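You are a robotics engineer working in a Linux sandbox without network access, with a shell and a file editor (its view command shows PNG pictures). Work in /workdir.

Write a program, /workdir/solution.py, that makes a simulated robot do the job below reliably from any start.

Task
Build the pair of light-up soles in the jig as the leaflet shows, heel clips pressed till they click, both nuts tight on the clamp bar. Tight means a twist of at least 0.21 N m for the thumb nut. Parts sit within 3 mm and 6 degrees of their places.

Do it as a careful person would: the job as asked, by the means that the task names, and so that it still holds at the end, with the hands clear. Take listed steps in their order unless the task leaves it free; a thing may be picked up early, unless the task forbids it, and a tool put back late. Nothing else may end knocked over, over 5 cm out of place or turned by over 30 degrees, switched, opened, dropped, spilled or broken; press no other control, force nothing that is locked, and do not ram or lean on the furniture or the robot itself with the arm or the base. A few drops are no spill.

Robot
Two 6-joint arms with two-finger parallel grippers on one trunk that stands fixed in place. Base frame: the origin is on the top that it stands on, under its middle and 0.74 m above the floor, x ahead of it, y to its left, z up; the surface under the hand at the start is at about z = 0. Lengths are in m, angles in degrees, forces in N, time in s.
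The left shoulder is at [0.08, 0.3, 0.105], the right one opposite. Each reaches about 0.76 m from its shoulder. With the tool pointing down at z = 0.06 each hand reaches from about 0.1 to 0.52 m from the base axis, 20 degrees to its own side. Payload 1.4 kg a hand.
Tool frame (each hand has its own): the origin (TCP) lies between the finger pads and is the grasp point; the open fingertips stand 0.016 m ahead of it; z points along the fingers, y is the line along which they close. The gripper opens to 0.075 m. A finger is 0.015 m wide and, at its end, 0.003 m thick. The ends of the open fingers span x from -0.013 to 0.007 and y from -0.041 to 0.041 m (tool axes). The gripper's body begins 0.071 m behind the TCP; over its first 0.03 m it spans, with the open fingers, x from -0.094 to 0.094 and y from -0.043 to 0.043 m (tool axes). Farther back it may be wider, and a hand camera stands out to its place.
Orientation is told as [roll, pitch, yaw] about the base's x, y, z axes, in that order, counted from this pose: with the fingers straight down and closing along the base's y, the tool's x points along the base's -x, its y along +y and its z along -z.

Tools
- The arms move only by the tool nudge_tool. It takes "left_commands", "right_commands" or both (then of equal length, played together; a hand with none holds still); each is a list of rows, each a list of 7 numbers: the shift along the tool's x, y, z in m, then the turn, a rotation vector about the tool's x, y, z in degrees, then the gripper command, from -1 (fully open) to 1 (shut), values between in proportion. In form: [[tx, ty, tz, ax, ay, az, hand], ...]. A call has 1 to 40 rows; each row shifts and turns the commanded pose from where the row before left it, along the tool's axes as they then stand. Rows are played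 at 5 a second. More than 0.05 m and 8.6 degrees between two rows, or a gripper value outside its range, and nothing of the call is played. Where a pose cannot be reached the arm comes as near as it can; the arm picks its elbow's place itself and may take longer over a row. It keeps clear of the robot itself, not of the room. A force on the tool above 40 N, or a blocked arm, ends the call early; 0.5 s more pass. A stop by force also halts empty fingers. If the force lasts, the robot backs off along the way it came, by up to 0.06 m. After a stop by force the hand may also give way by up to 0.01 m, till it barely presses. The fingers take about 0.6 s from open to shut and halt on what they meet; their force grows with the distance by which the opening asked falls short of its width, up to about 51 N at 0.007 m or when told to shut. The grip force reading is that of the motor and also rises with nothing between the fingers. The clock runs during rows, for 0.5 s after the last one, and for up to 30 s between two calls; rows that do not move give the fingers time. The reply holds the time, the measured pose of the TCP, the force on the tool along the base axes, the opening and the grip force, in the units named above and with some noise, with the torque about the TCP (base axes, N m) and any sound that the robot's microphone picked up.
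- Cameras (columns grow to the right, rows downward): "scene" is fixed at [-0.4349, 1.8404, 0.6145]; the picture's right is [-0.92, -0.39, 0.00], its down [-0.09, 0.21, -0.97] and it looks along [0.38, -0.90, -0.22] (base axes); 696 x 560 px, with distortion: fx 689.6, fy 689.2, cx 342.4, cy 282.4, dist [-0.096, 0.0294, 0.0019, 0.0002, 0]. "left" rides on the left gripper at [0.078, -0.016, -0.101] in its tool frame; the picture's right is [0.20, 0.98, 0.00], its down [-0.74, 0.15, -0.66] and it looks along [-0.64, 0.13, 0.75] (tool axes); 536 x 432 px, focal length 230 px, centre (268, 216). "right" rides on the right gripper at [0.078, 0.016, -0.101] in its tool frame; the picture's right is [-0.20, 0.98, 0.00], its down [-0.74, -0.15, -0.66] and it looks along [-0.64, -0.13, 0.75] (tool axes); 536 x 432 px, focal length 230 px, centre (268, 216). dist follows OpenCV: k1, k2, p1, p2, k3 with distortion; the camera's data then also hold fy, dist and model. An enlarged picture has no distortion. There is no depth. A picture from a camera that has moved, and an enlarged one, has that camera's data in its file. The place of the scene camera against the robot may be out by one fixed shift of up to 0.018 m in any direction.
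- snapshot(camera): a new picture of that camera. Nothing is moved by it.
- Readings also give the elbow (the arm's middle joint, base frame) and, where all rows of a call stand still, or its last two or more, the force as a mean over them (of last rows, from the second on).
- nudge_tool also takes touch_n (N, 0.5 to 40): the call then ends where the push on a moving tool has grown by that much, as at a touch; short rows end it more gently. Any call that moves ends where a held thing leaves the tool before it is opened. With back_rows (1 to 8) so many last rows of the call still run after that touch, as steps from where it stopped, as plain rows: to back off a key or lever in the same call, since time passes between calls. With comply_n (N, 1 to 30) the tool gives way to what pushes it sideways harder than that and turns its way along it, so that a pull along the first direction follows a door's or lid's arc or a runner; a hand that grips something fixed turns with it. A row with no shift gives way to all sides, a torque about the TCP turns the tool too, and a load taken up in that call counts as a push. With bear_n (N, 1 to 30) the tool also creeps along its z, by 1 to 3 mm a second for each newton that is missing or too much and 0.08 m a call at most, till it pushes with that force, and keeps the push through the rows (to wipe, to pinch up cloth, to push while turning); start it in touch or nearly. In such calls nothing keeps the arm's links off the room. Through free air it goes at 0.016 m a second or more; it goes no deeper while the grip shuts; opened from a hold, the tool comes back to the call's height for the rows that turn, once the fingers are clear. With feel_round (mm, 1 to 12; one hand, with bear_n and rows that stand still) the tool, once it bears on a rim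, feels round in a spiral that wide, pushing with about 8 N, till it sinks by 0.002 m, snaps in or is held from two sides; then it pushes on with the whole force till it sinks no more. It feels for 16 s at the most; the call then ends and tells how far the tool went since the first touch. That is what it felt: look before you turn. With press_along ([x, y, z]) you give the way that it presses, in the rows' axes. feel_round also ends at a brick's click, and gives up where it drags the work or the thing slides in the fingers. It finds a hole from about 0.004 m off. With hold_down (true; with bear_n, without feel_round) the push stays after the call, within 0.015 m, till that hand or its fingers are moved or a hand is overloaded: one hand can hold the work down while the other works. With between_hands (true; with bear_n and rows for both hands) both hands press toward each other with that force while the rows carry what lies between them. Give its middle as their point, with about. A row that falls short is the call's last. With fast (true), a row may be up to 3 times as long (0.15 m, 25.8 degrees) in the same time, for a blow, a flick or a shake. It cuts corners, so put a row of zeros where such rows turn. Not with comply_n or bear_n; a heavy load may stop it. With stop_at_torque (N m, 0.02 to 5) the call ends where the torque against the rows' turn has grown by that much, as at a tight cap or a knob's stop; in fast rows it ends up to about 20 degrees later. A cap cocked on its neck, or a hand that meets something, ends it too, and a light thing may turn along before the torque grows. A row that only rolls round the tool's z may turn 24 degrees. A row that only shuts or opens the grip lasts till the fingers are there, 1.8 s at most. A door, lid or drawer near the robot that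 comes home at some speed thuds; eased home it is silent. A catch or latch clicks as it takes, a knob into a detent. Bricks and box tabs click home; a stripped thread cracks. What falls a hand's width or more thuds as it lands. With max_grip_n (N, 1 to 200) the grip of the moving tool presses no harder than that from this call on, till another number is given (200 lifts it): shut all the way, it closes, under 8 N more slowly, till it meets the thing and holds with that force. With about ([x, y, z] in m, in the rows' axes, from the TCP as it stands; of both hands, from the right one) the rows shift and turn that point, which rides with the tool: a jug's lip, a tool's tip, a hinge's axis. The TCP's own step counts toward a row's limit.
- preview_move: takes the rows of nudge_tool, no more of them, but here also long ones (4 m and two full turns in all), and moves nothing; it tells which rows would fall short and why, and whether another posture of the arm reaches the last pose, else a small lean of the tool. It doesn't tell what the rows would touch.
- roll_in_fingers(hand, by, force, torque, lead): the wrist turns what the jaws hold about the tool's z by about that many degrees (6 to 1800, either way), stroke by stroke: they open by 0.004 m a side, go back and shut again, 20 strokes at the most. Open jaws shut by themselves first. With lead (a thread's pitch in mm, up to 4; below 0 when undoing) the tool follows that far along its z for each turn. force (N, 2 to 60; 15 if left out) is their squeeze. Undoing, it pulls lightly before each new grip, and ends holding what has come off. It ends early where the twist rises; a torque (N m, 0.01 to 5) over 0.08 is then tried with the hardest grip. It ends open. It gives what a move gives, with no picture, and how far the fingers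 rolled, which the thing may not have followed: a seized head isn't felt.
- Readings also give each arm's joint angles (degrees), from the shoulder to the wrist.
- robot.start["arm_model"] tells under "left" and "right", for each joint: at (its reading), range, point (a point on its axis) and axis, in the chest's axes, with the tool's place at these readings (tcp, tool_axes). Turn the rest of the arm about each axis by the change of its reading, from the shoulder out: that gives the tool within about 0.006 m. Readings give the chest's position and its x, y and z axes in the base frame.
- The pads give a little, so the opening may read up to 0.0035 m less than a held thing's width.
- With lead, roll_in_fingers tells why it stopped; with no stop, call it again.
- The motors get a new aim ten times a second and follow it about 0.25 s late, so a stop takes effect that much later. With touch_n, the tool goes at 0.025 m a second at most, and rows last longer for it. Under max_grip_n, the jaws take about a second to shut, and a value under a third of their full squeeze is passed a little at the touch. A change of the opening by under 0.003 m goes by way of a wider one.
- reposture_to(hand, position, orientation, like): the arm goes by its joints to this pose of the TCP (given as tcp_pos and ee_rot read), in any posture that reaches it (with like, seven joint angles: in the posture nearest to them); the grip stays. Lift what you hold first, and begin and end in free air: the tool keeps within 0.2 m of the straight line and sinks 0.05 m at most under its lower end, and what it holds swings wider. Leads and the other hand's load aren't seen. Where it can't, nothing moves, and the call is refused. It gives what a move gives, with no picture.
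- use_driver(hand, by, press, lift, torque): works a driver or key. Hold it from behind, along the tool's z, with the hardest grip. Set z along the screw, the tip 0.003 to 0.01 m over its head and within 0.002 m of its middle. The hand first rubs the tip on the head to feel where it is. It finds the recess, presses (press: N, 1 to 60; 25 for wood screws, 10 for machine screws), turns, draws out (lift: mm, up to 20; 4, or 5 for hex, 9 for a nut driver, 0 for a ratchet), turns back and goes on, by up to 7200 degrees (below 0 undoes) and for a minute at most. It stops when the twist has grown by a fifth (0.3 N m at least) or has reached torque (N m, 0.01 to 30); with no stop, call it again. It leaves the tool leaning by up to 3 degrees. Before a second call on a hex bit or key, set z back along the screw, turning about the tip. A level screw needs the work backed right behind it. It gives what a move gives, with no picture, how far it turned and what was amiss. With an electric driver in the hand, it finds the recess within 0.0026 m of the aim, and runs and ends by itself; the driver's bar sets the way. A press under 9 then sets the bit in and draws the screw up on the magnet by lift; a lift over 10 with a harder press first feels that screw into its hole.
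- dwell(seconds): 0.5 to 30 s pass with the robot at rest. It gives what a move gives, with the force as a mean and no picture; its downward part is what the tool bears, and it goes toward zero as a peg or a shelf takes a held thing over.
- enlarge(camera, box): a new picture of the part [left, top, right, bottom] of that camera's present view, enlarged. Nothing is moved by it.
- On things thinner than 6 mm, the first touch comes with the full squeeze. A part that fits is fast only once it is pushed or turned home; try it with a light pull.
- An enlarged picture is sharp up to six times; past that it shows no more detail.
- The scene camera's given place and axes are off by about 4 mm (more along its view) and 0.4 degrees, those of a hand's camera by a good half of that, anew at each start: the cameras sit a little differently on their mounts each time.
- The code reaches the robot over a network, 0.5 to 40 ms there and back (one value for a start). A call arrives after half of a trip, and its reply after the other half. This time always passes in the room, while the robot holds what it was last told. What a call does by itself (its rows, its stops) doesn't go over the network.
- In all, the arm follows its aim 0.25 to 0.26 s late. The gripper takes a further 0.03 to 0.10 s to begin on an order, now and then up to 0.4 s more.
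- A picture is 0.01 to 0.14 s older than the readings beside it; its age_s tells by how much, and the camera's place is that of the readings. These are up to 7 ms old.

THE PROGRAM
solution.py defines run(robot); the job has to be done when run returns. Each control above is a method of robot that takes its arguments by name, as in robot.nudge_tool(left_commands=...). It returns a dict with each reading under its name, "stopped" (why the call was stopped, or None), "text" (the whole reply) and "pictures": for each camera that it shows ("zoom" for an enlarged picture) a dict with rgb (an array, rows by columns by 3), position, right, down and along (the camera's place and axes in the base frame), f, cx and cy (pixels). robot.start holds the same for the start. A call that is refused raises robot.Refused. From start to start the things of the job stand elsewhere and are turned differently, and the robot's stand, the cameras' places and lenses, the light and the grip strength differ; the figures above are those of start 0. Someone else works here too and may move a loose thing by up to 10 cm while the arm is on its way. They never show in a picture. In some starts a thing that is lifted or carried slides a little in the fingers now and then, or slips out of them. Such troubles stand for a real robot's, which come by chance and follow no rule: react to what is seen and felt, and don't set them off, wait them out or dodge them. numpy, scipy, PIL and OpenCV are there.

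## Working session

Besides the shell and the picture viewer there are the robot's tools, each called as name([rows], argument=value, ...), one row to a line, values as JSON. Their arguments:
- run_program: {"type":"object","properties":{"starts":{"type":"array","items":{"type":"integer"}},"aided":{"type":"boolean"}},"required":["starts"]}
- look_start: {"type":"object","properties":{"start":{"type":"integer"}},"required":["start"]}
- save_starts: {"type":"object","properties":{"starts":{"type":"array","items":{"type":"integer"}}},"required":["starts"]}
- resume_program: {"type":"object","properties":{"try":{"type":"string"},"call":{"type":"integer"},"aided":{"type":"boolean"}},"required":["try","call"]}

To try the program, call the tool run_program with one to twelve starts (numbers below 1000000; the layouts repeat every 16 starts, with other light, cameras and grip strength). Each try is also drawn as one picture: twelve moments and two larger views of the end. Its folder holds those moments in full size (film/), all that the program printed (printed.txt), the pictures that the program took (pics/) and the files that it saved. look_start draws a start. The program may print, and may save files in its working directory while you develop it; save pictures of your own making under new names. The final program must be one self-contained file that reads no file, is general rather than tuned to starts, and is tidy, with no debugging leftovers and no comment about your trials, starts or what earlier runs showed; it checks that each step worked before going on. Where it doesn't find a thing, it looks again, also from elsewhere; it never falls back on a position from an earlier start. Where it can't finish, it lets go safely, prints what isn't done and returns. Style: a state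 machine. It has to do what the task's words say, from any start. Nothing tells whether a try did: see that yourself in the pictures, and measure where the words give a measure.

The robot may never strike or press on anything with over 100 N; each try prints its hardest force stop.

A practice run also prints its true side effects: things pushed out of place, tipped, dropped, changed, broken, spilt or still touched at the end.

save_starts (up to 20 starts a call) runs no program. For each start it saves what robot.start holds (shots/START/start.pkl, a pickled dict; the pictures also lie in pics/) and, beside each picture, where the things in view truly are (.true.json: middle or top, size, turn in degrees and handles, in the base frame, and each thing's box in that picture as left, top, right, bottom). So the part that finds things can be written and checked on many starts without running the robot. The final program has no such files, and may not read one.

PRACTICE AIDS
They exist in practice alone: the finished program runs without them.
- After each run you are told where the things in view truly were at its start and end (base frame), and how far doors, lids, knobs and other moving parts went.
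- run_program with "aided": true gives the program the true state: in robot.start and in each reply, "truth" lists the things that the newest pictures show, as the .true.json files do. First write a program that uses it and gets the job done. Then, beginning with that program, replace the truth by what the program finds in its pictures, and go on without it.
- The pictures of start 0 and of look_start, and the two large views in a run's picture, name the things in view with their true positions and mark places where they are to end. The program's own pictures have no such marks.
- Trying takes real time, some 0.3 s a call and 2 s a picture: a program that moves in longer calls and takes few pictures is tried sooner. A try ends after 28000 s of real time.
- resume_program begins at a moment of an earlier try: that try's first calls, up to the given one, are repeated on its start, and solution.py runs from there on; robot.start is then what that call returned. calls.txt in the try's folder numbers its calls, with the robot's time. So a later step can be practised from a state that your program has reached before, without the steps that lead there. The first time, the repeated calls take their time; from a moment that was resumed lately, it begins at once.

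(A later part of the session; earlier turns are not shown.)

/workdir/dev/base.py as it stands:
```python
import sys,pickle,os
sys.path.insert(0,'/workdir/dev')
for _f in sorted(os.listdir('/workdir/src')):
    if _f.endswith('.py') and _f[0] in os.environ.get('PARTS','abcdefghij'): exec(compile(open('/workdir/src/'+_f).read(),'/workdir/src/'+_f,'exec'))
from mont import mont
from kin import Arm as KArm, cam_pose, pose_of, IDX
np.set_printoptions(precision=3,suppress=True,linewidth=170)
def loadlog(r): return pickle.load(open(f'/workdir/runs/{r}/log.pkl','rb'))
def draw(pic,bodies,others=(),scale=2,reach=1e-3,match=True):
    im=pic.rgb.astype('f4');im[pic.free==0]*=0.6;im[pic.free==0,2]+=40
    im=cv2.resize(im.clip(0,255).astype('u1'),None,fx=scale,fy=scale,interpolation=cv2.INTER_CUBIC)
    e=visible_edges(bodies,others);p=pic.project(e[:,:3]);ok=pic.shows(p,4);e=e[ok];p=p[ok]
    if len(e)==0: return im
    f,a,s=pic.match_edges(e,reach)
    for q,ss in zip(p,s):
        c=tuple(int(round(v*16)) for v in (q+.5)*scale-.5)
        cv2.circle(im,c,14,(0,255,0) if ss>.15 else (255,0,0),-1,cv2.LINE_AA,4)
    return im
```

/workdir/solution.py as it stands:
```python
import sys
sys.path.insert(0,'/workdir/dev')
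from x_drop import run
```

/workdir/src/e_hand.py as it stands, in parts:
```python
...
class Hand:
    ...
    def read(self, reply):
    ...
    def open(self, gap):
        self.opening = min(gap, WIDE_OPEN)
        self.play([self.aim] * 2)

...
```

```bash
cd /workdir; sed -n 300,600p src/i_job.py
```

```text
    def approach(self):
        """Goes over the part and measures where it lies now."""
        hand, thing, grasp = self.move.hand, self.move.thing, self.move.grasp
        self.use(hand)
        hand.opening, expected = self.move.gap, thing.frame
        self.go(hand, hand.within_reach(self.move.grip_frame @ flat_pose(0, 0, 45 * MM)))
        if not self.spot(self.look(hand, thing.corners()), thing):
            thing.failures[hand.name, grasp.label] += 1
            self.lost = thing
            return "search"
        shift = difference(expected, thing.frame)
        turned = wrap(shift[5], SYMMETRY.get(thing.name, 2 * np.pi))
        thing.frame = moved(thing.frame, [0, 0, 0, 0, 0, turned - shift[5]])
        return "grip" if np.linalg.norm(shift[:3]) < 10 * MM and abs(turned) < 10 * DEG else "choose"

    def grip(self):
        hand, thing, grasp = self.move.hand, self.move.thing, self.move.grasp
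        goal, slack = self.move.grip_frame, self.move.slack
        hand.slide(goal @ Planner.BACK_OFF)
        hand.settle(goal @ Planner.BACK_OFF, 1 * MM, 2 * MM, tries=3)
        hand.slide(goal, pace=6 * MM)
        hand.settle(goal, 1 * MM, 0.8 * MM, tries=3 if slack else 7)
        if thing.name == "insole" and goal[2, 3] < 8 * MM:
            hand.press(2)
        if hand.frame[2, 3] > goal[2, 3] + 3 * MM + slack:
            raise Trouble(f"the fingers did not get down beside the {thing.name}")
        hand.shut()
        if not grasp.fits(hand.gap):
            raise Trouble(f"the fingers missed the {thing.name}")
        hand.load, hand.hold = thing, inverse(hand.frame) @ thing.frame
        hand.hold[1, 3] = inverse(grasp.frame)[1, 3]
        hand.slide(goal @ Planner.BACK_OFF, pace=8 * MM, rest=0)
        return "fit" if self.move.final else "ferry"

    def ferry(self):
        """Sets the part down on the bench, where it can be taken with a better grasp."""
        hand, thing = self.move.hand, self.move.thing
        goal = self.move.goal @ self.move.grasp.frame
        self.go(hand, hand.raised(goal, 18 * MM))
        hand.slide(hand.raised(goal, 3 * MM), pace=6 * MM)
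        hand.press(3)
        thing.frame = hand.frame @ hand.hold
        thing.frame = flat_pose(*thing.frame[:2, 3], 0, yaw_of(thing.frame))
        thing.lies_level = True
        thing.failures.clear()
        hand.release(self.move.gap)
        hand.slide(goal @ Planner.BACK_OFF)
        return "choose"

    # ---------------------------------------------------------------------------- states: fitting

    @property
    def place(self):
        return self.move.base.frame @ self.move.seat

    def over_seat(self, height):
        """The pose of the hand that holds its load at a height over the seat."""
        return shifted(self.place, height * UP) @ inverse(self.main.hold)

    def take_aim(self):
        """Measures the load and its seat in one view."""
        hand = self.main
        view = self.look(hand, np.vstack([hand.load.corners(self.place),
                                          hand.load.corners(hand.frame @ hand.hold)]))
        self.gauge_load(view)
        self.gauge_base(view)

    def fit(self):
        """Brings the part over its seat and takes aim, once from afar and once from close by."""
        hand, entry = self.main, ENTRY[self.move.thing.name][0] * MM
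        self.go(hand, hand.within_reach(self.over_seat(entry + 25 * MM)))
        self.take_aim()
        hand.slide(hand.within_reach(self.over_seat(entry + 5 * MM)), pace=6 * MM, rest=2)
        self.take_aim()
        hand.sounds, self.tamped = "", hand.load.name in ("heel clip", "clamp bar", "thumb nut")
        return "insert"

    def is_in(self):
        """Whether the part is past the rim, or the fingertips are down on what it is to lie on."""
        height = difference(self.over_seat(0), self.main.frame)[2]
        return height < max(ENTRY[self.move.thing.name][1] * MM, self.main.hold[2, 3] + 1.2 * MM)

    def insert(self):
        """Sets the part down on its seat; if it stays on the rim, lifts it and aims anew."""
        hand, name, pecks = self.main, self.move.thing.name, Pecks()
        entry = ENTRY[name][0] * MM
        for _ in range(10):
            goal = self.over_seat(entry + 2 * MM) @ flat_pose(*pecks.best())
            hand.settle(goal, 0.4 * MM, 1.2 * MM, 0.3 * DEG)
            hand.press(4)
            pecks.rule_out((inverse(self.over_seat(entry)) @ hand.frame)[:2, 3])
            if not self.is_in():
                hand.wiggle(3 * MM, SWAY.get(name, 2) * DEG, 4)
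                hand.press(4)
            if self.is_in():
                return {"heel clip": "snap", "thumb nut": "screw"}.get(name, "let_go")
            rise = difference(hand.frame, self.over_seat(entry + 6 * MM))[2]
            hand.slide(shifted(hand.frame, rise * UP), pace=4 * MM)
            hand.settle(self.over_seat(entry + 5 * MM), 1.2 * MM, 1.2 * MM, 0.6 * DEG, tries=2)
            self.take_aim()
        raise Trouble(f"the {name} does not go in")

    def snap(self):
        """Presses a heel clip harder and harder till it is heard to click."""
        hand = self.main
        for force in (8, 13, 18, 24):
            hand.press(force)
            if "snap" in hand.sounds or "click" in hand.sounds:
                return "let_go"
        raise Trouble("the heel clip does not click")

    def let_go(self):
        hand = self.main
        hand.press(7)
        above = self.over_seat(45 * MM)
        self.move.thing.frame = self.place
        if hand.load.name == "outsole":
            self.bench.jig.shape = jig_shape(bare_slots=(-1,) if hand.load.side > 0 else ())
        hand.release(hand.gap + 9 * MM)
        hand.slide(hand.within_reach(above), rest=2)
        return "check"

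    def take_nut(self, force):
        """Rolls back over the nut and grips it. Gives its axis and the yaw that ends the stroke."""
        hand, centre = self.main, self.place[:3, 3] + 8 * MM * UP
        yaws = hand.facing + np.arange(100, -101, -5) * DEG
        room = hand.calibration.room(np.array([flat_pose(*centre, yaw) for yaw in yaws]))
        yaws = yaws[room > min(2 * DEG, np.median(room) - 1 * DEG)]
        yaws = max(np.split(yaws, np.flatnonzero(np.diff(yaws) < -6 * DEG) + 1), key=len)
        hand.roll_to(yaws[0], centre, 18 * DEG, fast=True)
        hand.settle(flat_pose(*centre, yaws[0]), 1.5 * MM, 1.5 * MM, 1.5 * DEG, tries=2)
        hand.shut(force)
        if not self.move.grasp.fits(hand.gap):
            raise Trouble("the thumb nut is not on its stud")
        return centre, yaws[-1]

    def screw(self):
        """Runs the nut down its stud, stroke by stroke, till it meets the bar."""
        hand, turned = self.main, 0.0
        if hand.load:
            hand.load.frame, self.move.on_stud = self.place, True
            hand.release(NUT_GAP)
        while turned < 10 * 360 * DEG:
            centre, end = self.take_nut(28)
            turned += max(wrap(yaw_of(hand.frame) - end - np.pi) + np.pi, 30 * DEG)
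            stopped = hand.roll_to(end, centre, 14 * DEG, fast=True, stop_at_torque=0.12)
            self.open_off_nut()
            if stopped:
                return "tighten"
        raise Trouble("the thumb nut does not run down")

    def open_off_nut(self):
        if not self.move.grasp.fits(self.main.gap):
            raise Trouble("the fingers slid off the thumb nut")
        self.main.open(NUT_GAP)

    def tighten(self):
        """Turns the nut on with the hardest grip till it answers twice with enough twist."""
        hand, twists = self.main, [0.0, 0.0]
        self.take_nut(200)
        while min(twists[-2:]) < TIGHT and len(twists) < 40 and self.move.grasp.fits(hand.gap):
            hand.play([hand.aim @ flat_pose(0, 0, 0, -1.5 * DEG)], rest=2, max_grip_n=200)
            twists.append(hand.twist)
        self.open_off_nut()
        if min(twists[-2:]) < TIGHT:
            self.tries[self.step] += 1
            return "screw" if self.tries[self.step] < MOST_TRIES else "give_up"
        self.back_off(hand, 40 * MM)
        return "check"

    def find_nut(self):
        """Looks whether a nut that the fingers have lost is still on its stud."""
        hand, nut = self.main, self.move.thing
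        above = flat_pose(*self.place[:3, 3] + 50 * MM * UP, hand.facing)
        hand.slide(hand.within_reach(above), rest=2)
        view = self.look(hand, nut.corners(self.place))
        self.gauge_base(view)
        nut.frame = shifted(self.place, 4 * MM * UP)
        if self.gauge(view, [nut], [1, 1, 4, 1, 1, 1], 5 * MM)[0].support < 0.6:
            self.lost, self.move = nut, None
            return "search"
        goal = flat_pose(*self.place[:3, 3] + 8 * MM * UP, hand.facing)
        hand.slide(goal @ Planner.BACK_OFF)
        hand.settle(goal @ Planner.BACK_OFF, 1.5 * MM, 2 * MM, 1.5 * DEG)
        hand.slide(goal, pace=6 * MM)
        return "screw"

    def check(self):
        """Looks whether the part has come to lie in its place."""
        hand, thing = self.main, self.move.thing
        view = self.look(hand, thing.corners())
        self.gauge_base(view)
        thing.frame = self.place
        self.gauge(view, [thing], [2, 2, 4, 4, 4, 3], 3 * MM)
        fit, frame = self.gauge(view, [thing], [1.5, 1.5, 0.4, 0.2, 0.2, 1.5], 3 * MM)
        miss = difference(self.place, frame)
        if fit.support < SUPPORT.get(thing.name, 0.8) or np.linalg.norm(miss[:2]) > 2.2 * MM:
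            if self.tamped:
                raise Trouble(f"the {thing.name} does not sit in its place")
            return "tamp"
        thing.base, thing.seat, thing.lies_level = self.move.base, self.move.seat, False
        self.built[self.step] = thing
        if thing.name in GAUGED:
            self.note_seat(thing, frame)
        return "choose"

    def tamp(self):
        """Presses a part that stands proud home with the shut fingertips."""
        hand, thing = self.main, self.move.thing
        self.tamped, hand.opening = True, 4 * MM
        above = hand.frame
        point = apply(self.place, np.array(TAMP_AT.get(thing.name, (0, 0, 12))) * MM)
        goal = pose(self.over_seat(0)[:3, :3], point + 14 * MM * UP)
        hand.slide(shifted(goal, 12 * MM * UP), goal, pace=6 * MM)
        hand.settle(goal, 1 * MM, 2 * MM, tries=2)
        hand.press(5)
        hand.wiggle(2 * MM, 0, 5)
        hand.opening = self.move.gap
        hand.slide(goal, above, rest=2)
        return "check"

    # --------------------------------------------------------------------------- states: setbacks

    def recover(self):
        """Backs off after a setback; a part that is still held goes to a free spot."""
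        hand, move = self.busy, self.move
        if not self.bench:
            return "survey"
        if not move:
            return "choose"
        if move.on_stud:
            hand.open(NUT_GAP)
            self.back_off(hand, 35 * MM)
            return "find_nut"
        move.thing.failures[hand.name, move.grasp.label] += 1
        if hand.load and move.grasp.fits(hand.gap):
            self.back_off(hand, 25 * MM)
            base, seat = self.seat_of(*self.step)
            self.planner.set_down([move], self.planner.fitting_grasps(move.thing, base.frame @ seat))
            return "ferry"
        if hand.load:
            place = hand.frame @ hand.hold
            move.thing.frame = flat_pose(*place[:2, 3], 0, yaw_of(place))
            self.lost, hand.load = move.thing, None
        move.thing.lies_level &= move.thing.frame[2, 3] == level_of(move.thing.name, move.thing.frame)
        self.move = None
        hand.open(move.gap)
        self.back_off(hand, 30 * MM)
        return "choose"

    def give_up(self):
        """Sets down what is held and says what is left undone."""
        undone = [{1: "left ", -1: "right ", 0: ""}[side] + name
                  for name, side in STEPS if (name, side) not in self.built]
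        print("Not done: " + ", ".join(undone))
        hand = self.busy
        if hand and hand.load:
            try:
                if self.recover() == "ferry":
                    self.ferry()
            except (Trouble, self.robot.Refused):
                hand.press(3)
                hand.release(hand.gap + 9 * MM)
        elif hand and hand.opening < hand.gap - 1 * MM:
            hand.open(hand.gap + 9 * MM)
        return "finish"

    def finish(self):
        if self.busy:
            self.park(self.busy)
        if self.step is None:
            print("Both soles are built and clamped.")


def run(robot):
    job = Job(robot)
    while job.state:
        job.state = job.advance()
```

```bash
cd /workdir; cat > dev/build.sh <<'EOF'
#!/bin/sh
cd /workdir && cat src/[a-j]*.py > solution.py && python3 -c "import ast;ast.parse(open('solution.py').read())" && wc -l solution.py
EOF
chmod +x dev/build.sh; dev/build.sh; cat dev/jobrun.py; cat dev/x_drop.py; cat dev/sm.sh; cat tmp/t8.py
```

```text
2249 solution.py
from devrun import *
import traceback
def wrapf(obj,name,after):
    f=getattr(obj,name)
    def g(*a,**k):
        r=f(*a,**k);after(r,*a,**k);return r
    setattr(obj,name,g)
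JOB=[None];VERB=[1]
def extra(r): return (r['stopped'] or '')+' '.join(l for l in r['text'].split('\n') if not l.startswith(('left_','right_','time_s','chest','left joints','right joints')))[:260]
def relof(h):
    j=JOB[0];m=j.move
    if m is not None and h.load is not None and m.final: return 'rel '+str(show(inverse(m.base.frame@m.seat)@h.frame@h.hold))
    return 'at '+str(show(h.frame))
def p_play(r,h,aims,rest=0,**o):
    e=extra(r)
    if o or e: log(f'   [{h.robot.n}] {h.name[0]} {o}',relof(h),'F',h.force,'T',h.twist,'gap',mm(h.gap),e)
wrapf(Hand,'play',p_play)
wrapf(Hand,'settle',lambda r,h,f,*a,**k: VERB[0] and log(f'   [{h.robot.n}] settled',d6(difference(f,h.frame))))
FITS=[];LAST=[None]
def p_fit(r,pics,bodies,pivot,doubt,reach,others=(),start=None):
    FITS.append(r);r.change=r.frame@inverse(pivot);LAST[0]=r.all=(pics,bodies,others,r)
wrapf(base,'fit_edges',p_fit)
def pic(tag):
    pics,bodies,others,r=LAST[0]
    ims=[draw(p,[(s,r.change@f) for s,f in bodies],others,scale=1.5) for p in pics]
    savepic(f'v{JOB[0].robot.n:04d}_{tag}',np.hstack([cv2.resize(i,(804,648)) for i in ims]))
def p_g(tag):
    def f(r,j,view,*a,**k):
        if FITS:
            b=max(FITS,key=lambda x:x.support)
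            if VERB[0]: log(f'   [{j.robot.n}] {tag} n={len(FITS)} sup {b.support:.2f} seen {b.seen:.0f} step',d6(b.step),(relof(view.hand) if tag=='jig' and view.hand.load else ''))
            LAST[0]=b.all
            if b.support<.75 or VERB[0]>1: pic(tag)
        FITS.clear()
    return f
def p_gauge(r,j,view,things,doubt,*a,**k):
    thing=things[0];b=r[0];LAST[0]=b.all;log(f'   [{j.robot.n}] gauge {thing.name} z{doubt[2]} sup {b.support:.2f} seen {b.seen:.0f} step',d6(b.step))
    if b.support<.75 or VERB[0]>1: pic(thing.name.split()[-1]+str(doubt[2]))
    FITS.clear()
wrapf(Job,'gauge',p_gauge)
wrapf(Job,'take_aim',lambda r,j:log('        ->',relof(j.main)))
for n,t in(('gauge_load','load'),('spot','spot')):
    if hasattr(Job,n): wrapf(Job,n,p_g(t))
wrapf(Job,'look',lambda *a,**k:FITS.clear())
def p_print(*a): print(*a);log('!!',*a)
base.print=p_print
def drive(robot,ck=None,until=lambda j:False):
    if ck: robot,job=restore(robot,ck if ck[0]=='/' else '/workdir/runs/'+ck)
    else: robot=Counting(robot);job=Job(robot)
    JOB[0]=job
    while job.state and not until(job):
        m=job.move
        log(f'== {job.state} {job.step} [{robot.n}] t={robot.t:.0f}',(f'{m.hand.name} {"final" if m.final else show(m.goal)[[0,1,5]]} thing {show(m.thing.frame)} grasp {show(m.grasp.frame)} gap {mm(m.gap)}' if job.state=='approach' else ''))
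        try:
            job.state=job.advance()
            if job.state=='recover' and LAST[0]: pic('trouble')
        except Exception as e:
            log(traceback.format_exc());print('CRASH',job.state,job.step,repr(e))
            break
        if job.state: save(robot,job,f'{robot.n}_{job.state}')
    log('END',job.state,job.step,f't={robot.t:.0f} cpu={time.process_time():.0f}')
    return job

def offline(run,ck,**k):
    """replays a run's trace from a checkpoint, in tmp/off"""
    os.makedirs('/workdir/tmp/off',exist_ok=True);os.chdir('/workdir/tmp/off');os.system('rm -f *')
    try: return drive(Replay(run,int(ck.split('_')[0])),f'{run}/ck_{ck}.pkl',**k)
    except EndOfTrace as e: print('end of trace',e);return JOB[0]

base.log=log;base.show=show;base.savepic=savepic
from jobrun import *
P=[0.5]
def run(robot):
    seed=int(abs(robot.start['left_tcp_pos'][0]*1e4+robot.start['right_tcp_pos'][2]*1e5+robot.start['left_ft_force'][0]*1e3));rng=np.random.default_rng(seed)
    done=set();seen=set();play=Hand.play
    def drop(h,aims,rest=0,**o):
        j=JOB[0]
        if h.load is not None and j.state in('fit','ferry') and len(aims)>=8 and not o and j.move not in seen:
            seen.add(j.move)
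            if j.step not in done and rng.random()<P[0]:
                done.add(j.step);k=int(rng.integers(1,min(18,len(aims)-2)))
                rows=h.rows_to(aims[:k+2]);key=h.name+'_commands'
                for r in rows[key][k-1:]: r[6]=float(max(-1,1-2*(h.gap+.012)/WIDE_OPEN))
                h.read(h.robot.nudge_tool(**rows));h.aim=aims[k+1]
                play(h,[h.aim]*2)
                log('   INJ',j.step,'row',k,'at',show(h.frame@h.hold),'gap',mm(h.gap))
                if j.move.grasp.fits(h.gap): log('   (still held)');h.open(h.gap+.012);h.slide(shifted(h.frame,.02*UP));h.shut()
                raise Trouble(f'injected drop {j.step}')
        return play(h,aims,rest,**o)
    Hand.play=drop
    base.print=lambda *a:(log('!!',*a),None if 'injected' in a[0] else print(*a))
    drive(robot)
#!/bin/bash
# compact summary of runs
for r in "$@"; do echo "#### $r"; grep -E -B${B:-0} '^!!|^== search|^END|left the tool|Traceback' /workdir/runs/$r/log.txt | grep -v '^--' | cut -c1-${W:-170}; done
import sys; sys.path.insert(0,'/workdir/dev')
from jobrun import *
Hand.clears_itself=lambda h,f: np.linalg.norm((f@[0,0,.13,1])[:2]-h.foot[:2])>.16
wrapf(base,'recognise',lambda r,v,name,c,l,lev,*a,**k:print('  rec',lev,r and (r[0].side,round(r[1].support,2),show(v.frame@r[2]))))
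j=offline('030_start69','582_search',until=lambda j:j.state=='approach')
m=j.move;print(j.robot.n,show(m.thing.frame),m.thing.lies_level,m.hand.name,show(m.grasp.frame),show(m.grip_frame),m.gap,m.slack,show(m.goal))
```

run_program(starts=[80,81])

```text
start 80: the program ran to its end; ended at 2035 s after 1345 calls; force stops 0; side effects: none; picture: runs/032_start80/film.png
truly, at the start (base frame, m): lilac outsole middle [0.305, -0.354, 0.006], turned -86.0 degrees; white midsole middle [0.184, 0.166, 0.012], turned -92.0 degrees; light module middle [0.473, 0.02, 0.006], turned -175.0 degrees; arch shank middle [0.345, 0.146, 0.006], turned -118.0 degrees; gel pad middle [0.519, 0.146, 0.006], turned 153.0 degrees; pink insole middle [0.256, 0.271, 0.02], turned -98.0 degrees; lilac outsole middle [0.305, 0.054, 0.006], turned -93.0 degrees; white midsole middle [0.244, -0.461, 0.012], turned -93.0 degrees; light module middle [0.423, -0.654, 0.006], turned 19.0 degrees; arch shank middle [0.455, -0.421, 0.006], turned -66.0 degrees; gel pad middle [0.478, -0.483, 0.006], turned 105.0 degrees; pink insole middle [0.289, -0.556, 0.02], turned -90.0 degrees; clamp bar middle [0.476, -0.164, 0.006], turned -88.0 degrees; heel clip middle [0.617, 0.19, 0.01], turned -173.0 degrees; thumb nut middle [0.395, 0.238, 0.008], turned -64.0 degrees; heel clip middle [0.376, -0.463, 0.01], turned 93.0 degrees
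truly, at the end (base frame, m): lilac outsole middle [0.329, -0.096, 0.018], turned -90.0 degrees; white midsole middle [0.328, -0.097, 0.027], turned -90.0 degrees; pink insole middle [0.329, -0.098, 0.038], turned -90.0 degrees; lilac outsole middle [0.329, -0.205, 0.018], turned -90.0 degrees; white midsole middle [0.329, -0.206, 0.027], turned -90.0 degrees; pink insole middle [0.328, -0.206, 0.038], turned -90.0 degrees; clamp bar middle [0.364, -0.151, 0.046], turned -90.0 degrees; heel clip middle [0.262, -0.205, 0.038], turned -91.0 degrees; thumb nut middle [0.365, -0.028, 0.06], turned -31.0 degrees; heel clip middle [0.262, -0.097, 0.038], turned -91.0 degrees; thumb nut middle [0.365, -0.272, 0.06], turned 7.0 degrees; insole rest middle [0.289, -0.555, 0.009], turned -90.0 degrees; insole rest middle [0.256, 0.27, 0.009], turned -98.0 degrees
fit: the right arm was stopped: stopped in row 7 (right hand): the held thing left the tool; the commanded pose is now the measured one
insert: the insole does not go in
fit: the right arm was stopped: stopped in row 3 (right hand): the held thing left the tool; the commanded pose is now the measured one
Both soles are built and clamped.

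start 81: the program ran to its end; ended at 1306 s after 895 calls; force stops 0; side effects: none; picture: runs/032_start81/film.png
truly, at the start (base frame, m): lilac outsole middle [0.255, 0.046, 0.006], turned -86.0 degrees; white midsole middle [0.266, 0.561, 0.012], turned -86.0 degrees; light module middle [0.504, 0.498, 0.006], turned 60.0 degrees; arch shank middle [0.405, 0.551, 0.006], turned -102.0 degrees; gel pad middle [0.494, 0.755, 0.006], turned 21.0 degrees; pink insole middle [0.333, 0.658, 0.02], turned -87.0 degrees; lilac outsole middle [0.255, 0.454, 0.006], turned -93.0 degrees; white midsole middle [0.211, -0.061, 0.012], turned -99.0 degrees; light module middle [0.381, 0.077, 0.006], turned -158.0 degrees; arch shank middle [0.401, 0.005, 0.006], turned -85.0 degrees; gel pad middle [0.42, 0.135, 0.006], turned -165.0 degrees; pink insole middle [0.191, -0.189, 0.02], turned -70.0 degrees; clamp bar middle [0.479, 0.09, 0.006], turned 92.0 degrees; heel clip middle [0.547, 0.659, 0.01], turned -70.0 degrees; thumb nut middle [0.426, 0.412, 0.008], turned -33.0 degrees; heel clip middle [0.346, -0.25, 0.01], turned 1.0 degrees
truly, at the end (base frame, m): lilac outsole middle [0.28, 0.305, 0.018], turned -91.0 degrees; white midsole middle [0.288, 0.031, 0.012], turned 104.0 degrees; light module middle [0.225, 0.196, 0.029], turned -90.0 degrees; gel pad middle [0.32, 0.196, 0.029], turned 89.0 degrees; pink insole middle [0.29, 0.031, 0.023], turned 105.0 degrees; lilac outsole middle [0.28, 0.195, 0.018], turned -90.0 degrees; white midsole middle [0.28, 0.195, 0.027], turned -90.0 degrees; arch shank middle [0.266, 0.196, 0.029], turned -89.0 degrees; pink insole middle [0.191, -0.189, 0.02], turned -70.0 degrees; clamp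 bar middle [0.479, 0.09, 0.006], turned 92.0 degrees; heel clip middle [0.169, 0.3, 0.019], turned -90.0 degrees; thumb nut middle [0.426, 0.412, 0.008], turned -33.0 degrees; heel clip middle [0.213, 0.196, 0.038], turned -89.0 degrees; thumb nut middle [0.394, -0.06, 0.008], turned 41.0 degrees; insole rest middle [0.333, 0.657, 0.009], turned -87.0 degrees; insole rest middle [0.19, -0.188, 0.009], turned -70.0 degrees
insert: the arch shank does not go in
tamp: the left arm did not get to its goal
grip: the fingers missed the insole
insert: the insole does not go in
ferry: the left arm did not get to its goal
grip: the fingers missed the insole
grip: the fingers missed the insole
grip: the fingers missed the insole
grip: the fingers missed the insole
Not done: left insole, right insole, clamp bar, left thumb nut, right thumb nut
```

View /workdir/runs/032_start81/film.png

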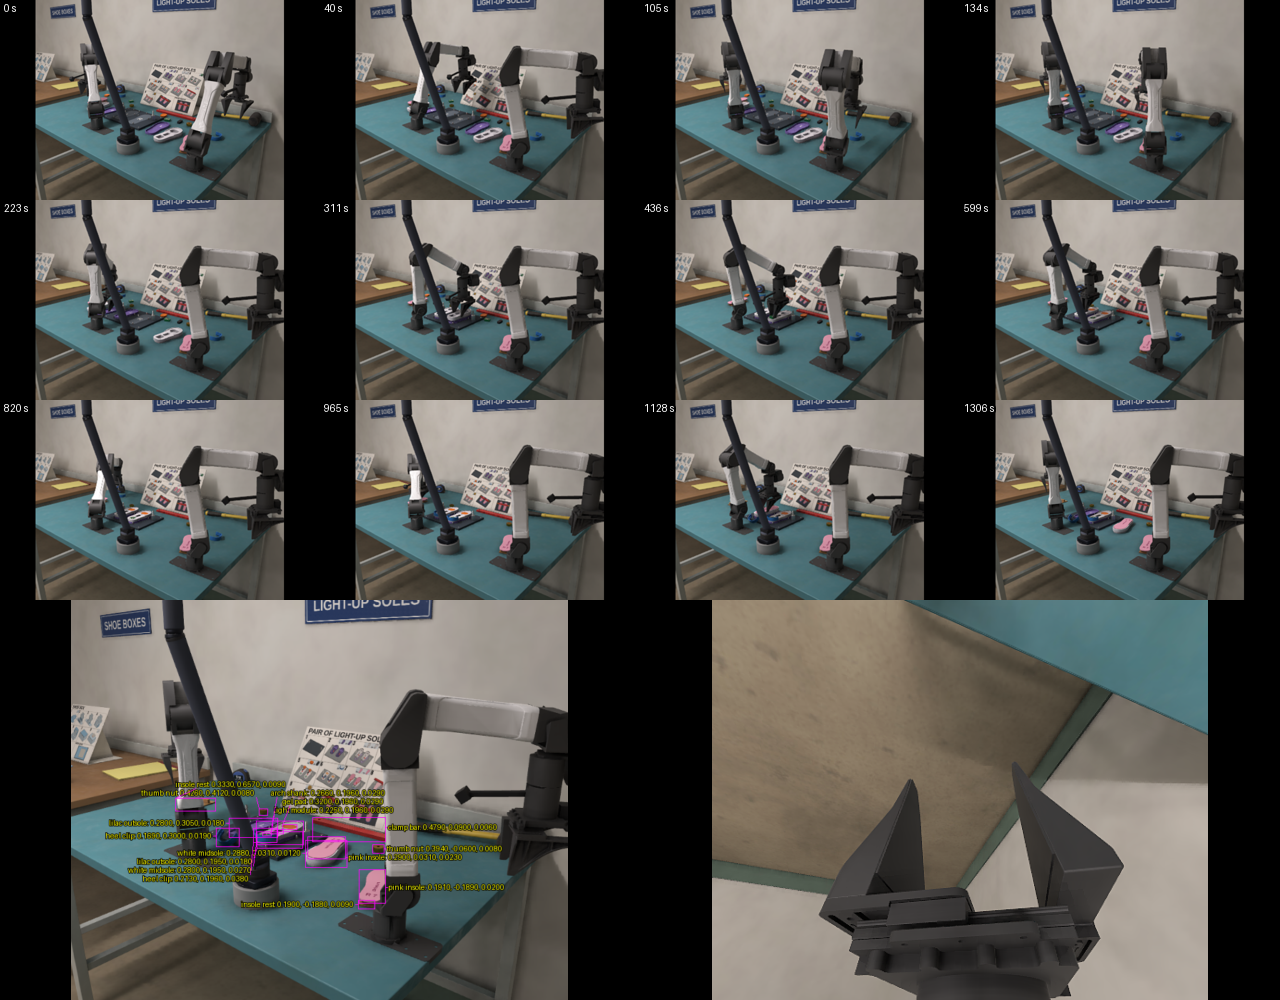

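```bash
cd /workdir; ls runs/032_start81 | head; ls runs/032_start81/pics | wc -l; head -c 1500 runs/032_start81/calls.txt; cat dev/devrun.py
```

```text
calls.txt
film
film.png
pics
printed.txt
solution.py
474
1 3.4 s nudge_tool
2 7.2 s nudge_tool
3 8.9 s nudge_tool
4 8.9 s snapshot
5 11.7 s nudge_tool
6 11.7 s snapshot
7 14.4 s nudge_tool
8 14.4 s snapshot
9 17.2 s nudge_tool
10 17.2 s snapshot
11 18.9 s nudge_tool
12 18.9 s snapshot
13 21.1 s nudge_tool
14 21.1 s snapshot
15 23.3 s nudge_tool
16 23.3 s snapshot
17 25.4 s nudge_tool
18 25.4 s snapshot
19 27.6 s nudge_tool
20 27.6 s snapshot
21 29.8 s nudge_tool
22 29.8 s snapshot
23 31.7 s nudge_tool
24 31.7 s snapshot
25 33.7 s nudge_tool
26 33.7 s snapshot
27 35.6 s nudge_tool
28 35.6 s snapshot
29 37.6 s nudge_tool
30 37.6 s snapshot
31 39.6 s nudge_tool
32 39.6 s snapshot
33 41.5 s nudge_tool
34 41.5 s snapshot
35 43.5 s nudge_tool
36 43.5 s snapshot
37 45.5 s nudge_tool
38 45.5 s snapshot
39 47.4 s nudge_tool
40 47.4 s snapshot
41 49.6 s nudge_tool
42 49.7 s snapshot
43 51.8 s nudge_tool
44 51.8 s snapshot
45 54.0 s nudge_tool
46 54.0 s snapshot
47 56.1 s nudge_tool
48 56.1 s snapshot
49 58.3 s nudge_tool
50 58.3 s snapshot
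51 60.5 s nudge_tool
52 60.5 s snapshot
53 62.7 s nudge_tool
54 62.7 s snapshot
55 65.1 s nudge_tool
56 67.4 s nudge_tool
57 99.1 s nudge_tool
58 99.1 s snapshot
59 101.9 s nudge_tool
60 101.9 s snapshot
61 104.7 s nudge_tool
62 104.7 s snapshot
63 107.4 s nudge_tool
64 107.4 s snapshot
65 109.2 s nudge_tool
66 109.2 s snapshot
67 111.3 s nudge_tool
68 111.3 s snapshot
69 113.5 s nudge_tool
70 113.5 s snapshot
71 115.7 s nudge_tool
72 115.7 s snapshot
73 117.8 s nudge_tool
74 117.8 s snapshot
75 120.0 s nu"""dev harness: counts calls, logs to file, checkpoints"""
import sys,os,pickle,time,gzip
sys.path.insert(0,'/workdir/dev')
import base
from base import *
LOG=None
def log(*a):
    global LOG
    if LOG is None: LOG=open('log.txt','a',buffering=1)
    print(*a,file=LOG)
def _pack(r):
    r=dict(r)
    if r.get('pictures'): r['pictures']={k:dict(v,rgb=cv2.imencode('.png',np.asarray(v['rgb'],'u1'),[cv2.IMWRITE_PNG_COMPRESSION,1])[1]) for k,v in r['pictures'].items()}
    return r
def _unpack(r):
    r=dict(r)
    if r.get('pictures'): r['pictures']={k:dict(v,rgb=cv2.imdecode(v['rgb'],1)) for k,v in r['pictures'].items()}
    return r
class Counting:
    def __init__(s,robot,n=0):
        s.r=robot;s.n=n;s.start=robot.start;s.truth=None;s.Refused=robot.Refused;s.t=0
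        s.f=None if isinstance(robot,Replay) else open('trace.pkl','wb')
        if s.f: pickle.dump((n,'start',{},_pack(robot.start)),s.f)
    def __getattr__(s,k):
        f=getattr(s.r,k)
        def call(**kw):
            r=f(**kw);s.n+=1;s.t=r.get('time_s',s.t)
            if s.f: pickle.dump((s.n,k,kw,_pack(r)),s.f);s.f.flush()
            if r.get('truth') is not None: s.truth=r['truth']
            return r
        return call
def trace(run):
    out={}
    with open(f'/workdir/runs/{run}/trace.pkl','rb') as f:
        while True:
            try: e=pickle.load(f)
            except Exception: return out
            out[e[0]]=e[1:]
class EndOfTrace(BaseException): pass
class Replay:
    class Refused(Exception): pass
    def __init__(s,run,n=None,stop=10**9):
        s.tr=trace(run);s.n=min(s.tr) if n is None else n;s.start=_unpack(s.tr[s.n][2]);s.stop=stop
    def __getattr__(s,k):
        if k.startswith('__'): raise AttributeError(k)
        def call(**kw):
            s.n+=1
            if s.n not in s.tr or s.tr[s.n][0]!=k or s.n>s.stop: raise EndOfTrace(f'{s.n} wanted {k}')
            return _unpack(s.tr[s.n][2])
        return call
def save(robot,obj,name):
    class P(pickle.Pickler):
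        def persistent_id(s,o):
            if o is robot: return 'robot'
            if isinstance(o,Shape):
                for k,v in SHAPES.items():
                    if v is o: return k
            if isinstance(o,np.ndarray) and o.ndim==3 and o.shape[2]==3 and o.shape[0]>300: return 'none'
    with gzip.open(f'ck_{name}.pkl','wb',1) as f:
        pickle.dump(robot.n,f);P(f).dump(obj)

def restore(robot,path):
    with (gzip.open if open(path,'rb').read(2)==b'\x1f\x8b' else open)(path,'rb') as f:
        r=Counting(robot,pickle.load(f))
        class U(pickle.Unpickler):
            def persistent_load(s,k): return r if k=='robot' else None if k=='none' else SHAPES[tuple(k)]
        return r,U(f).load()
def mm(v): return (np.asarray(v)*1e3).round(1)
def d6(d): return np.r_[d[:3]*1e3,d[3:]/DEG].round(2)
def show(F): return d6(difference(np.eye(4),F))
def savepic(name,im):
    from PIL import Image
    Image.fromarray(im.clip(0,255).astype('u1')).save(name+'.png')
```

```bash
cd /workdir; ls runs/032_start81/pics/*.png | xargs -n1 basename | tail -90 | tr '\n' ' '; cat dev/mont.py; cat dev/base.py
```

```text
506_left.png 507_zoom.png 516_left.png 517_zoom.png 525_left.png 526_zoom.png 533_left.png 534_zoom.png 542_left.png 543_zoom.png 554_left.png 555_zoom.png 565_left.png 566_zoom.png 575_left.png 576_zoom.png 586_left.png 587_zoom.png 596_left.png 597_zoom.png 599_left.png 600_zoom.png 611_left.png 612_zoom.png 615_left.png 616_zoom.png 633_left.png 634_zoom.png 643_left.png 644_zoom.png 646_left.png 647_zoom.png 656_left.png 657_zoom.png 660_right.png 661_zoom.png 675_left.png 676_zoom.png 683_left.png 684_zoom.png 686_left.png 687_zoom.png 697_left.png 698_zoom.png 700_left.png 701_zoom.png 709_left.png 710_zoom.png 712_left.png 713_zoom.png 724_left.png 725_zoom.png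 735_left.png 736_zoom.png 746_left.png 747_zoom.png 756_left.png 757_zoom.png 759_left.png 760_zoom.png 772_left.png 773_zoom.png 782_left.png 783_zoom.png 797_left.png 798_zoom.png 811_left.png 812_zoom.png 825_left.png 826_zoom.png 840_left.png 841_zoom.png 854_left.png 855_zoom.png 865_left.png 866_zoom.png 877_left.png 878_zoom.png 892_left.png 893_zoom.png 906_left.png 907_zoom.png 909_left.png 910_zoom.png 919_left.png 920_zoom.png 931_left.png 932_zoom.png 942_right.png 943_zoom.png import sys
from PIL import Image, ImageDraw
def mont(files,out,cols=3,scale=1.0,labels=None):
    ims=[Image.open(f).convert('RGB') if isinstance(f,str) else Image.fromarray(f) for f in files]
    if scale!=1: ims=[i.resize((int(i.width*scale),int(i.height*scale)),Image.LANCZOS) for i in ims]
    w=max(i.width for i in ims);h=max(i.height for i in ims)
    cols=min(cols,len(ims))
    rows=(len(ims)+cols-1)//cols
    W=Image.new('RGB',(w*cols,h*rows))
    d=ImageDraw.Draw(W)
    for k,i in enumerate(ims):
        W.paste(i,((k%cols)*w,(k//cols)*h))
        lab=labels[k] if labels else (files[k].split('/')[-1] if isinstance(files[k],str) else str(k))
        d.text(((k%cols)*w+3,(k//cols)*h+3),lab,fill=(255,255,0))
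    W.save(out)
if __name__=='__main__':
    mont(sys.argv[4:],sys.argv[1],int(sys.argv[2]),float(sys.argv[3]))
import sys,pickle,os
sys.path.insert(0,'/workdir/dev')
for _f in sorted(os.listdir('/workdir/src')):
    if _f.endswith('.py') and _f[0] in os.environ.get('PARTS','abcdefghij'): exec(compile(open('/workdir/src/'+_f).read(),'/workdir/src/'+_f,'exec'))
from mont import mont
from kin import Arm as KArm, cam_pose, pose_of, IDX
np.set_printoptions(precision=3,suppress=True,linewidth=170)
def loadlog(r): return pickle.load(open(f'/workdir/runs/{r}/log.pkl','rb'))
def draw(pic,bodies,others=(),scale=2,reach=1e-3,match=True):
    im=pic.rgb.astype('f4');im[pic.free==0]*=0.6;im[pic.free==0,2]+=40
    im=cv2.resize(im.clip(0,255).astype('u1'),None,fx=scale,fy=scale,interpolation=cv2.INTER_CUBIC)
    e=visible_edges(bodies,others);p=pic.project(e[:,:3]);ok=pic.shows(p,4);e=e[ok];p=p[ok]
    if len(e)==0: return im
    f,a,s=pic.match_edges(e,reach)
    for q,ss in zip(p,s):
        c=tuple(int(round(v*16)) for v in (q+.5)*scale-.5)
        cv2.circle(im,c,14,(0,255,0) if ss>.15 else (255,0,0),-1,cv2.LINE_AA,4)
    return im
```

```bash
cd /workdir/runs/032_start81/pics; python3 /workdir/dev/mont.py /workdir/tmp/a.png 4 0.75 698_zoom.png 701_zoom.png 710_zoom.png 713_zoom.png 725_zoom.png 736_zoom.png 747_zoom.png 757_zoom.png 760_zoom.png 773_zoom.png 783_zoom.png 798_zoom.png
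```

```text
(no output)
```

View /workdir/tmp/a.png

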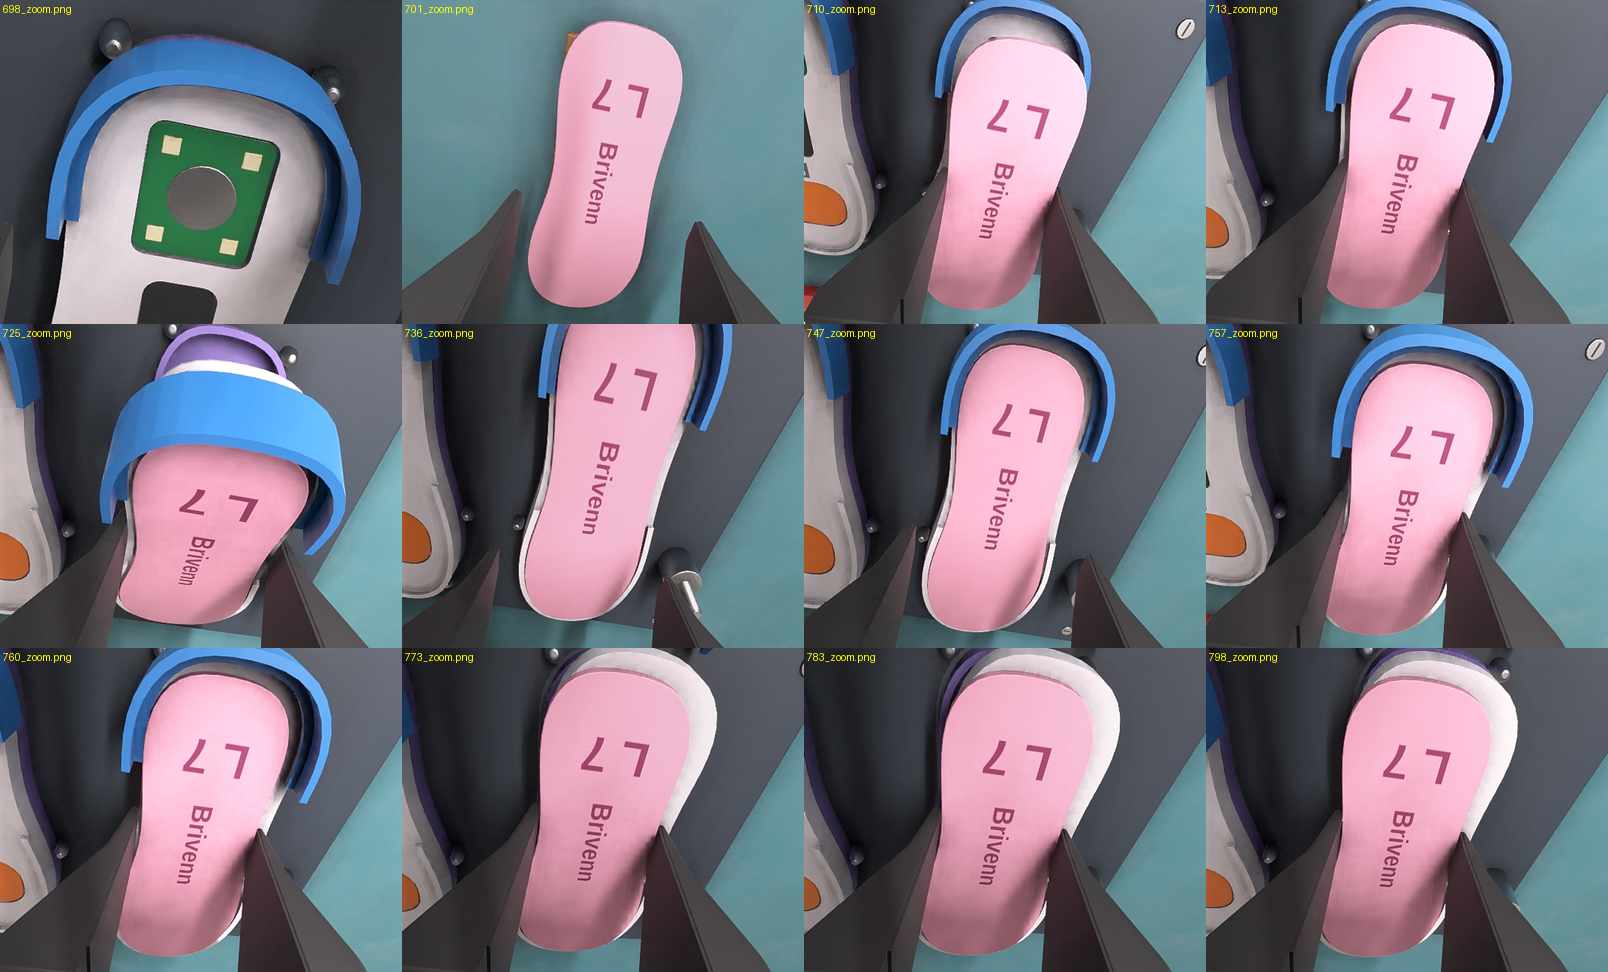

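```bash
cd /workdir; for r in 031_start76 031_start77 031_start78 031_start79; do echo "### $r"; awk '/^== /{p=($0 ~ /insole/ && $0 ~ /== (insert|let_go|check|tamp)/)} p' runs/$r/log.txt | cut -c1-190 | head -70; done
```

```text
### 031_start76
== insert ('insole', 1) [817] t=1309 
   [818] r {'heed': 0} rel [ 0.72 -0.41  6.37 -0.15 -0.07  0.31] F [0.8 0.3 1. ] T -0.01 gap 49.4 stops so far: 1, the hardest at 40 N
   [819] r {'heed': 0} rel [-0.68 -0.96  4.56 -0.28  0.11  0.1 ] F [ 0.1  0.3 -0.7] T 0.0 gap 49.4 stops so far: 1, the hardest at 40 N
   [820] r {'heed': 0} rel [-0.38  0.27  6.56  0.14 -0.15  0.22] F [-1.9 -1.1 -0.3] T 0.05 gap 49.4 stops so far: 1, the hardest at 40 N
   [820] settled [-0.37  0.22  0.51  0.14 -0.15  0.22]
   [821] r {'bear_n': 4} rel [ 0.85  0.61  0.99  0.35 -0.33  0.03] F [ 0.3 -1.   3.4] T -0.01 gap 49.4 stops so far: 1, the hardest at 40 N
== let_go ('insole', 1) [821] t=1316 
   [822] r {'bear_n': 7} rel [ 1.05  0.52  0.8   0.35 -0.32  0.03] F [0.6 1.2 6.7] T -0.02 gap 49.4 stops so far: 1, the hardest at 40 N
   [823] r {} rel [ 1.15  0.33  0.9   0.36 -0.32  0.03] F [1.2 0.8 3.8] T 0.02 gap 49.4 stops so far: 1, the hardest at 40 N
   [824] r {} rel [ 0.7   0.71 -0.84  0.33 -0.03  0.02] F [0.4 1.4 1.7] T 0.01 gap 58.7 stops so far: 1, the hardest at 40 N
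   [825] r {} at [293.81 -85.84  71.29  -0.39   0.69  -0.46] F [-0.5  0.4  0.3] T -0.04 gap 58.6 stops so far: 1, the hardest at 40 N
== check ('insole', 1) [825] t=1321 
   [827] gauge jig z1.5 sup 0.87 seen 2056 step [-0.18 -0.23  0.39  0.22 -0.17 -0.02]
   [827] gauge insole z4 sup 0.95 seen 438 step [ 0.72 -0.95  0.18 -0.31 -0.23  0.69]
   [827] gauge insole z0.4 sup 0.95 seen 438 step [ 0.69 -0.95  0.28 -0.04 -0.13  0.65]
== insert ('insole', -1) [841] t=1344 
   [842] r {'heed': 0} rel [-0.45 -0.    7.03  0.18 -0.21  0.14] F [0.1 0.3 0.8] T -0.01 gap 50.2 stops so far: 1, the hardest at 40 N
   [842] settled [-0.44 -0.06  0.96  0.19 -0.21  0.14]
   [843] r {'bear_n': 4} rel [ 0.03 -0.24  1.65  0.18 -0.11  0.14] F [-0.6 -0.5  4.3] T 0.0 gap 50.2 stops so far: 1, the hardest at 40 N
== let_go ('insole', -1) [843] t=1348 
   [844] r {'bear_n': 7} rel [ 0.03  0.08  1.36  0.28 -0.1   0.14] F [ 0.1 -0.5  7.3] T -0.01 gap 50.2 stops so far: 1, the hardest at 40 N
   [845] r {} rel [ 0.12 -0.39  1.56  0.29 -0.1   0.14] F [ 0.8 -0.7  4.7] T -0.02 gap 50.2 stops so far: 1, the hardest at 40 N
   [846] r {} rel [-0.17 -2.3   2.09 -0.61 -0.09  0.23] F [-0.6 -0.4  4.4] T -0.02 gap 58.9 stops so far: 1, the hardest at 40 N
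   [847] r {} at [ 295.19 -199.26   69.04   -1.59    0.3     0.82] F [ 0.3 -0.8  0.8] T 0.02 gap 58.7 stops so far: 1, the hardest at 40 N
== check ('insole', -1) [847] t=1353 
   [849] gauge jig z1.5 sup 0.89 seen 1610 step [ 0.04  0.44  0.41 -0.15 -0.18 -0.11]
   [849] gauge insole z4 sup 0.97 seen 410 step [-0.07  0.02  0.34  0.21  0.07  0.48]
   [849] gauge insole z0.4 sup 0.97 seen 410 step [-0.03  0.02  0.2   0.01 -0.    0.49]
### 031_start77
### 031_start78
### 031_start79
```

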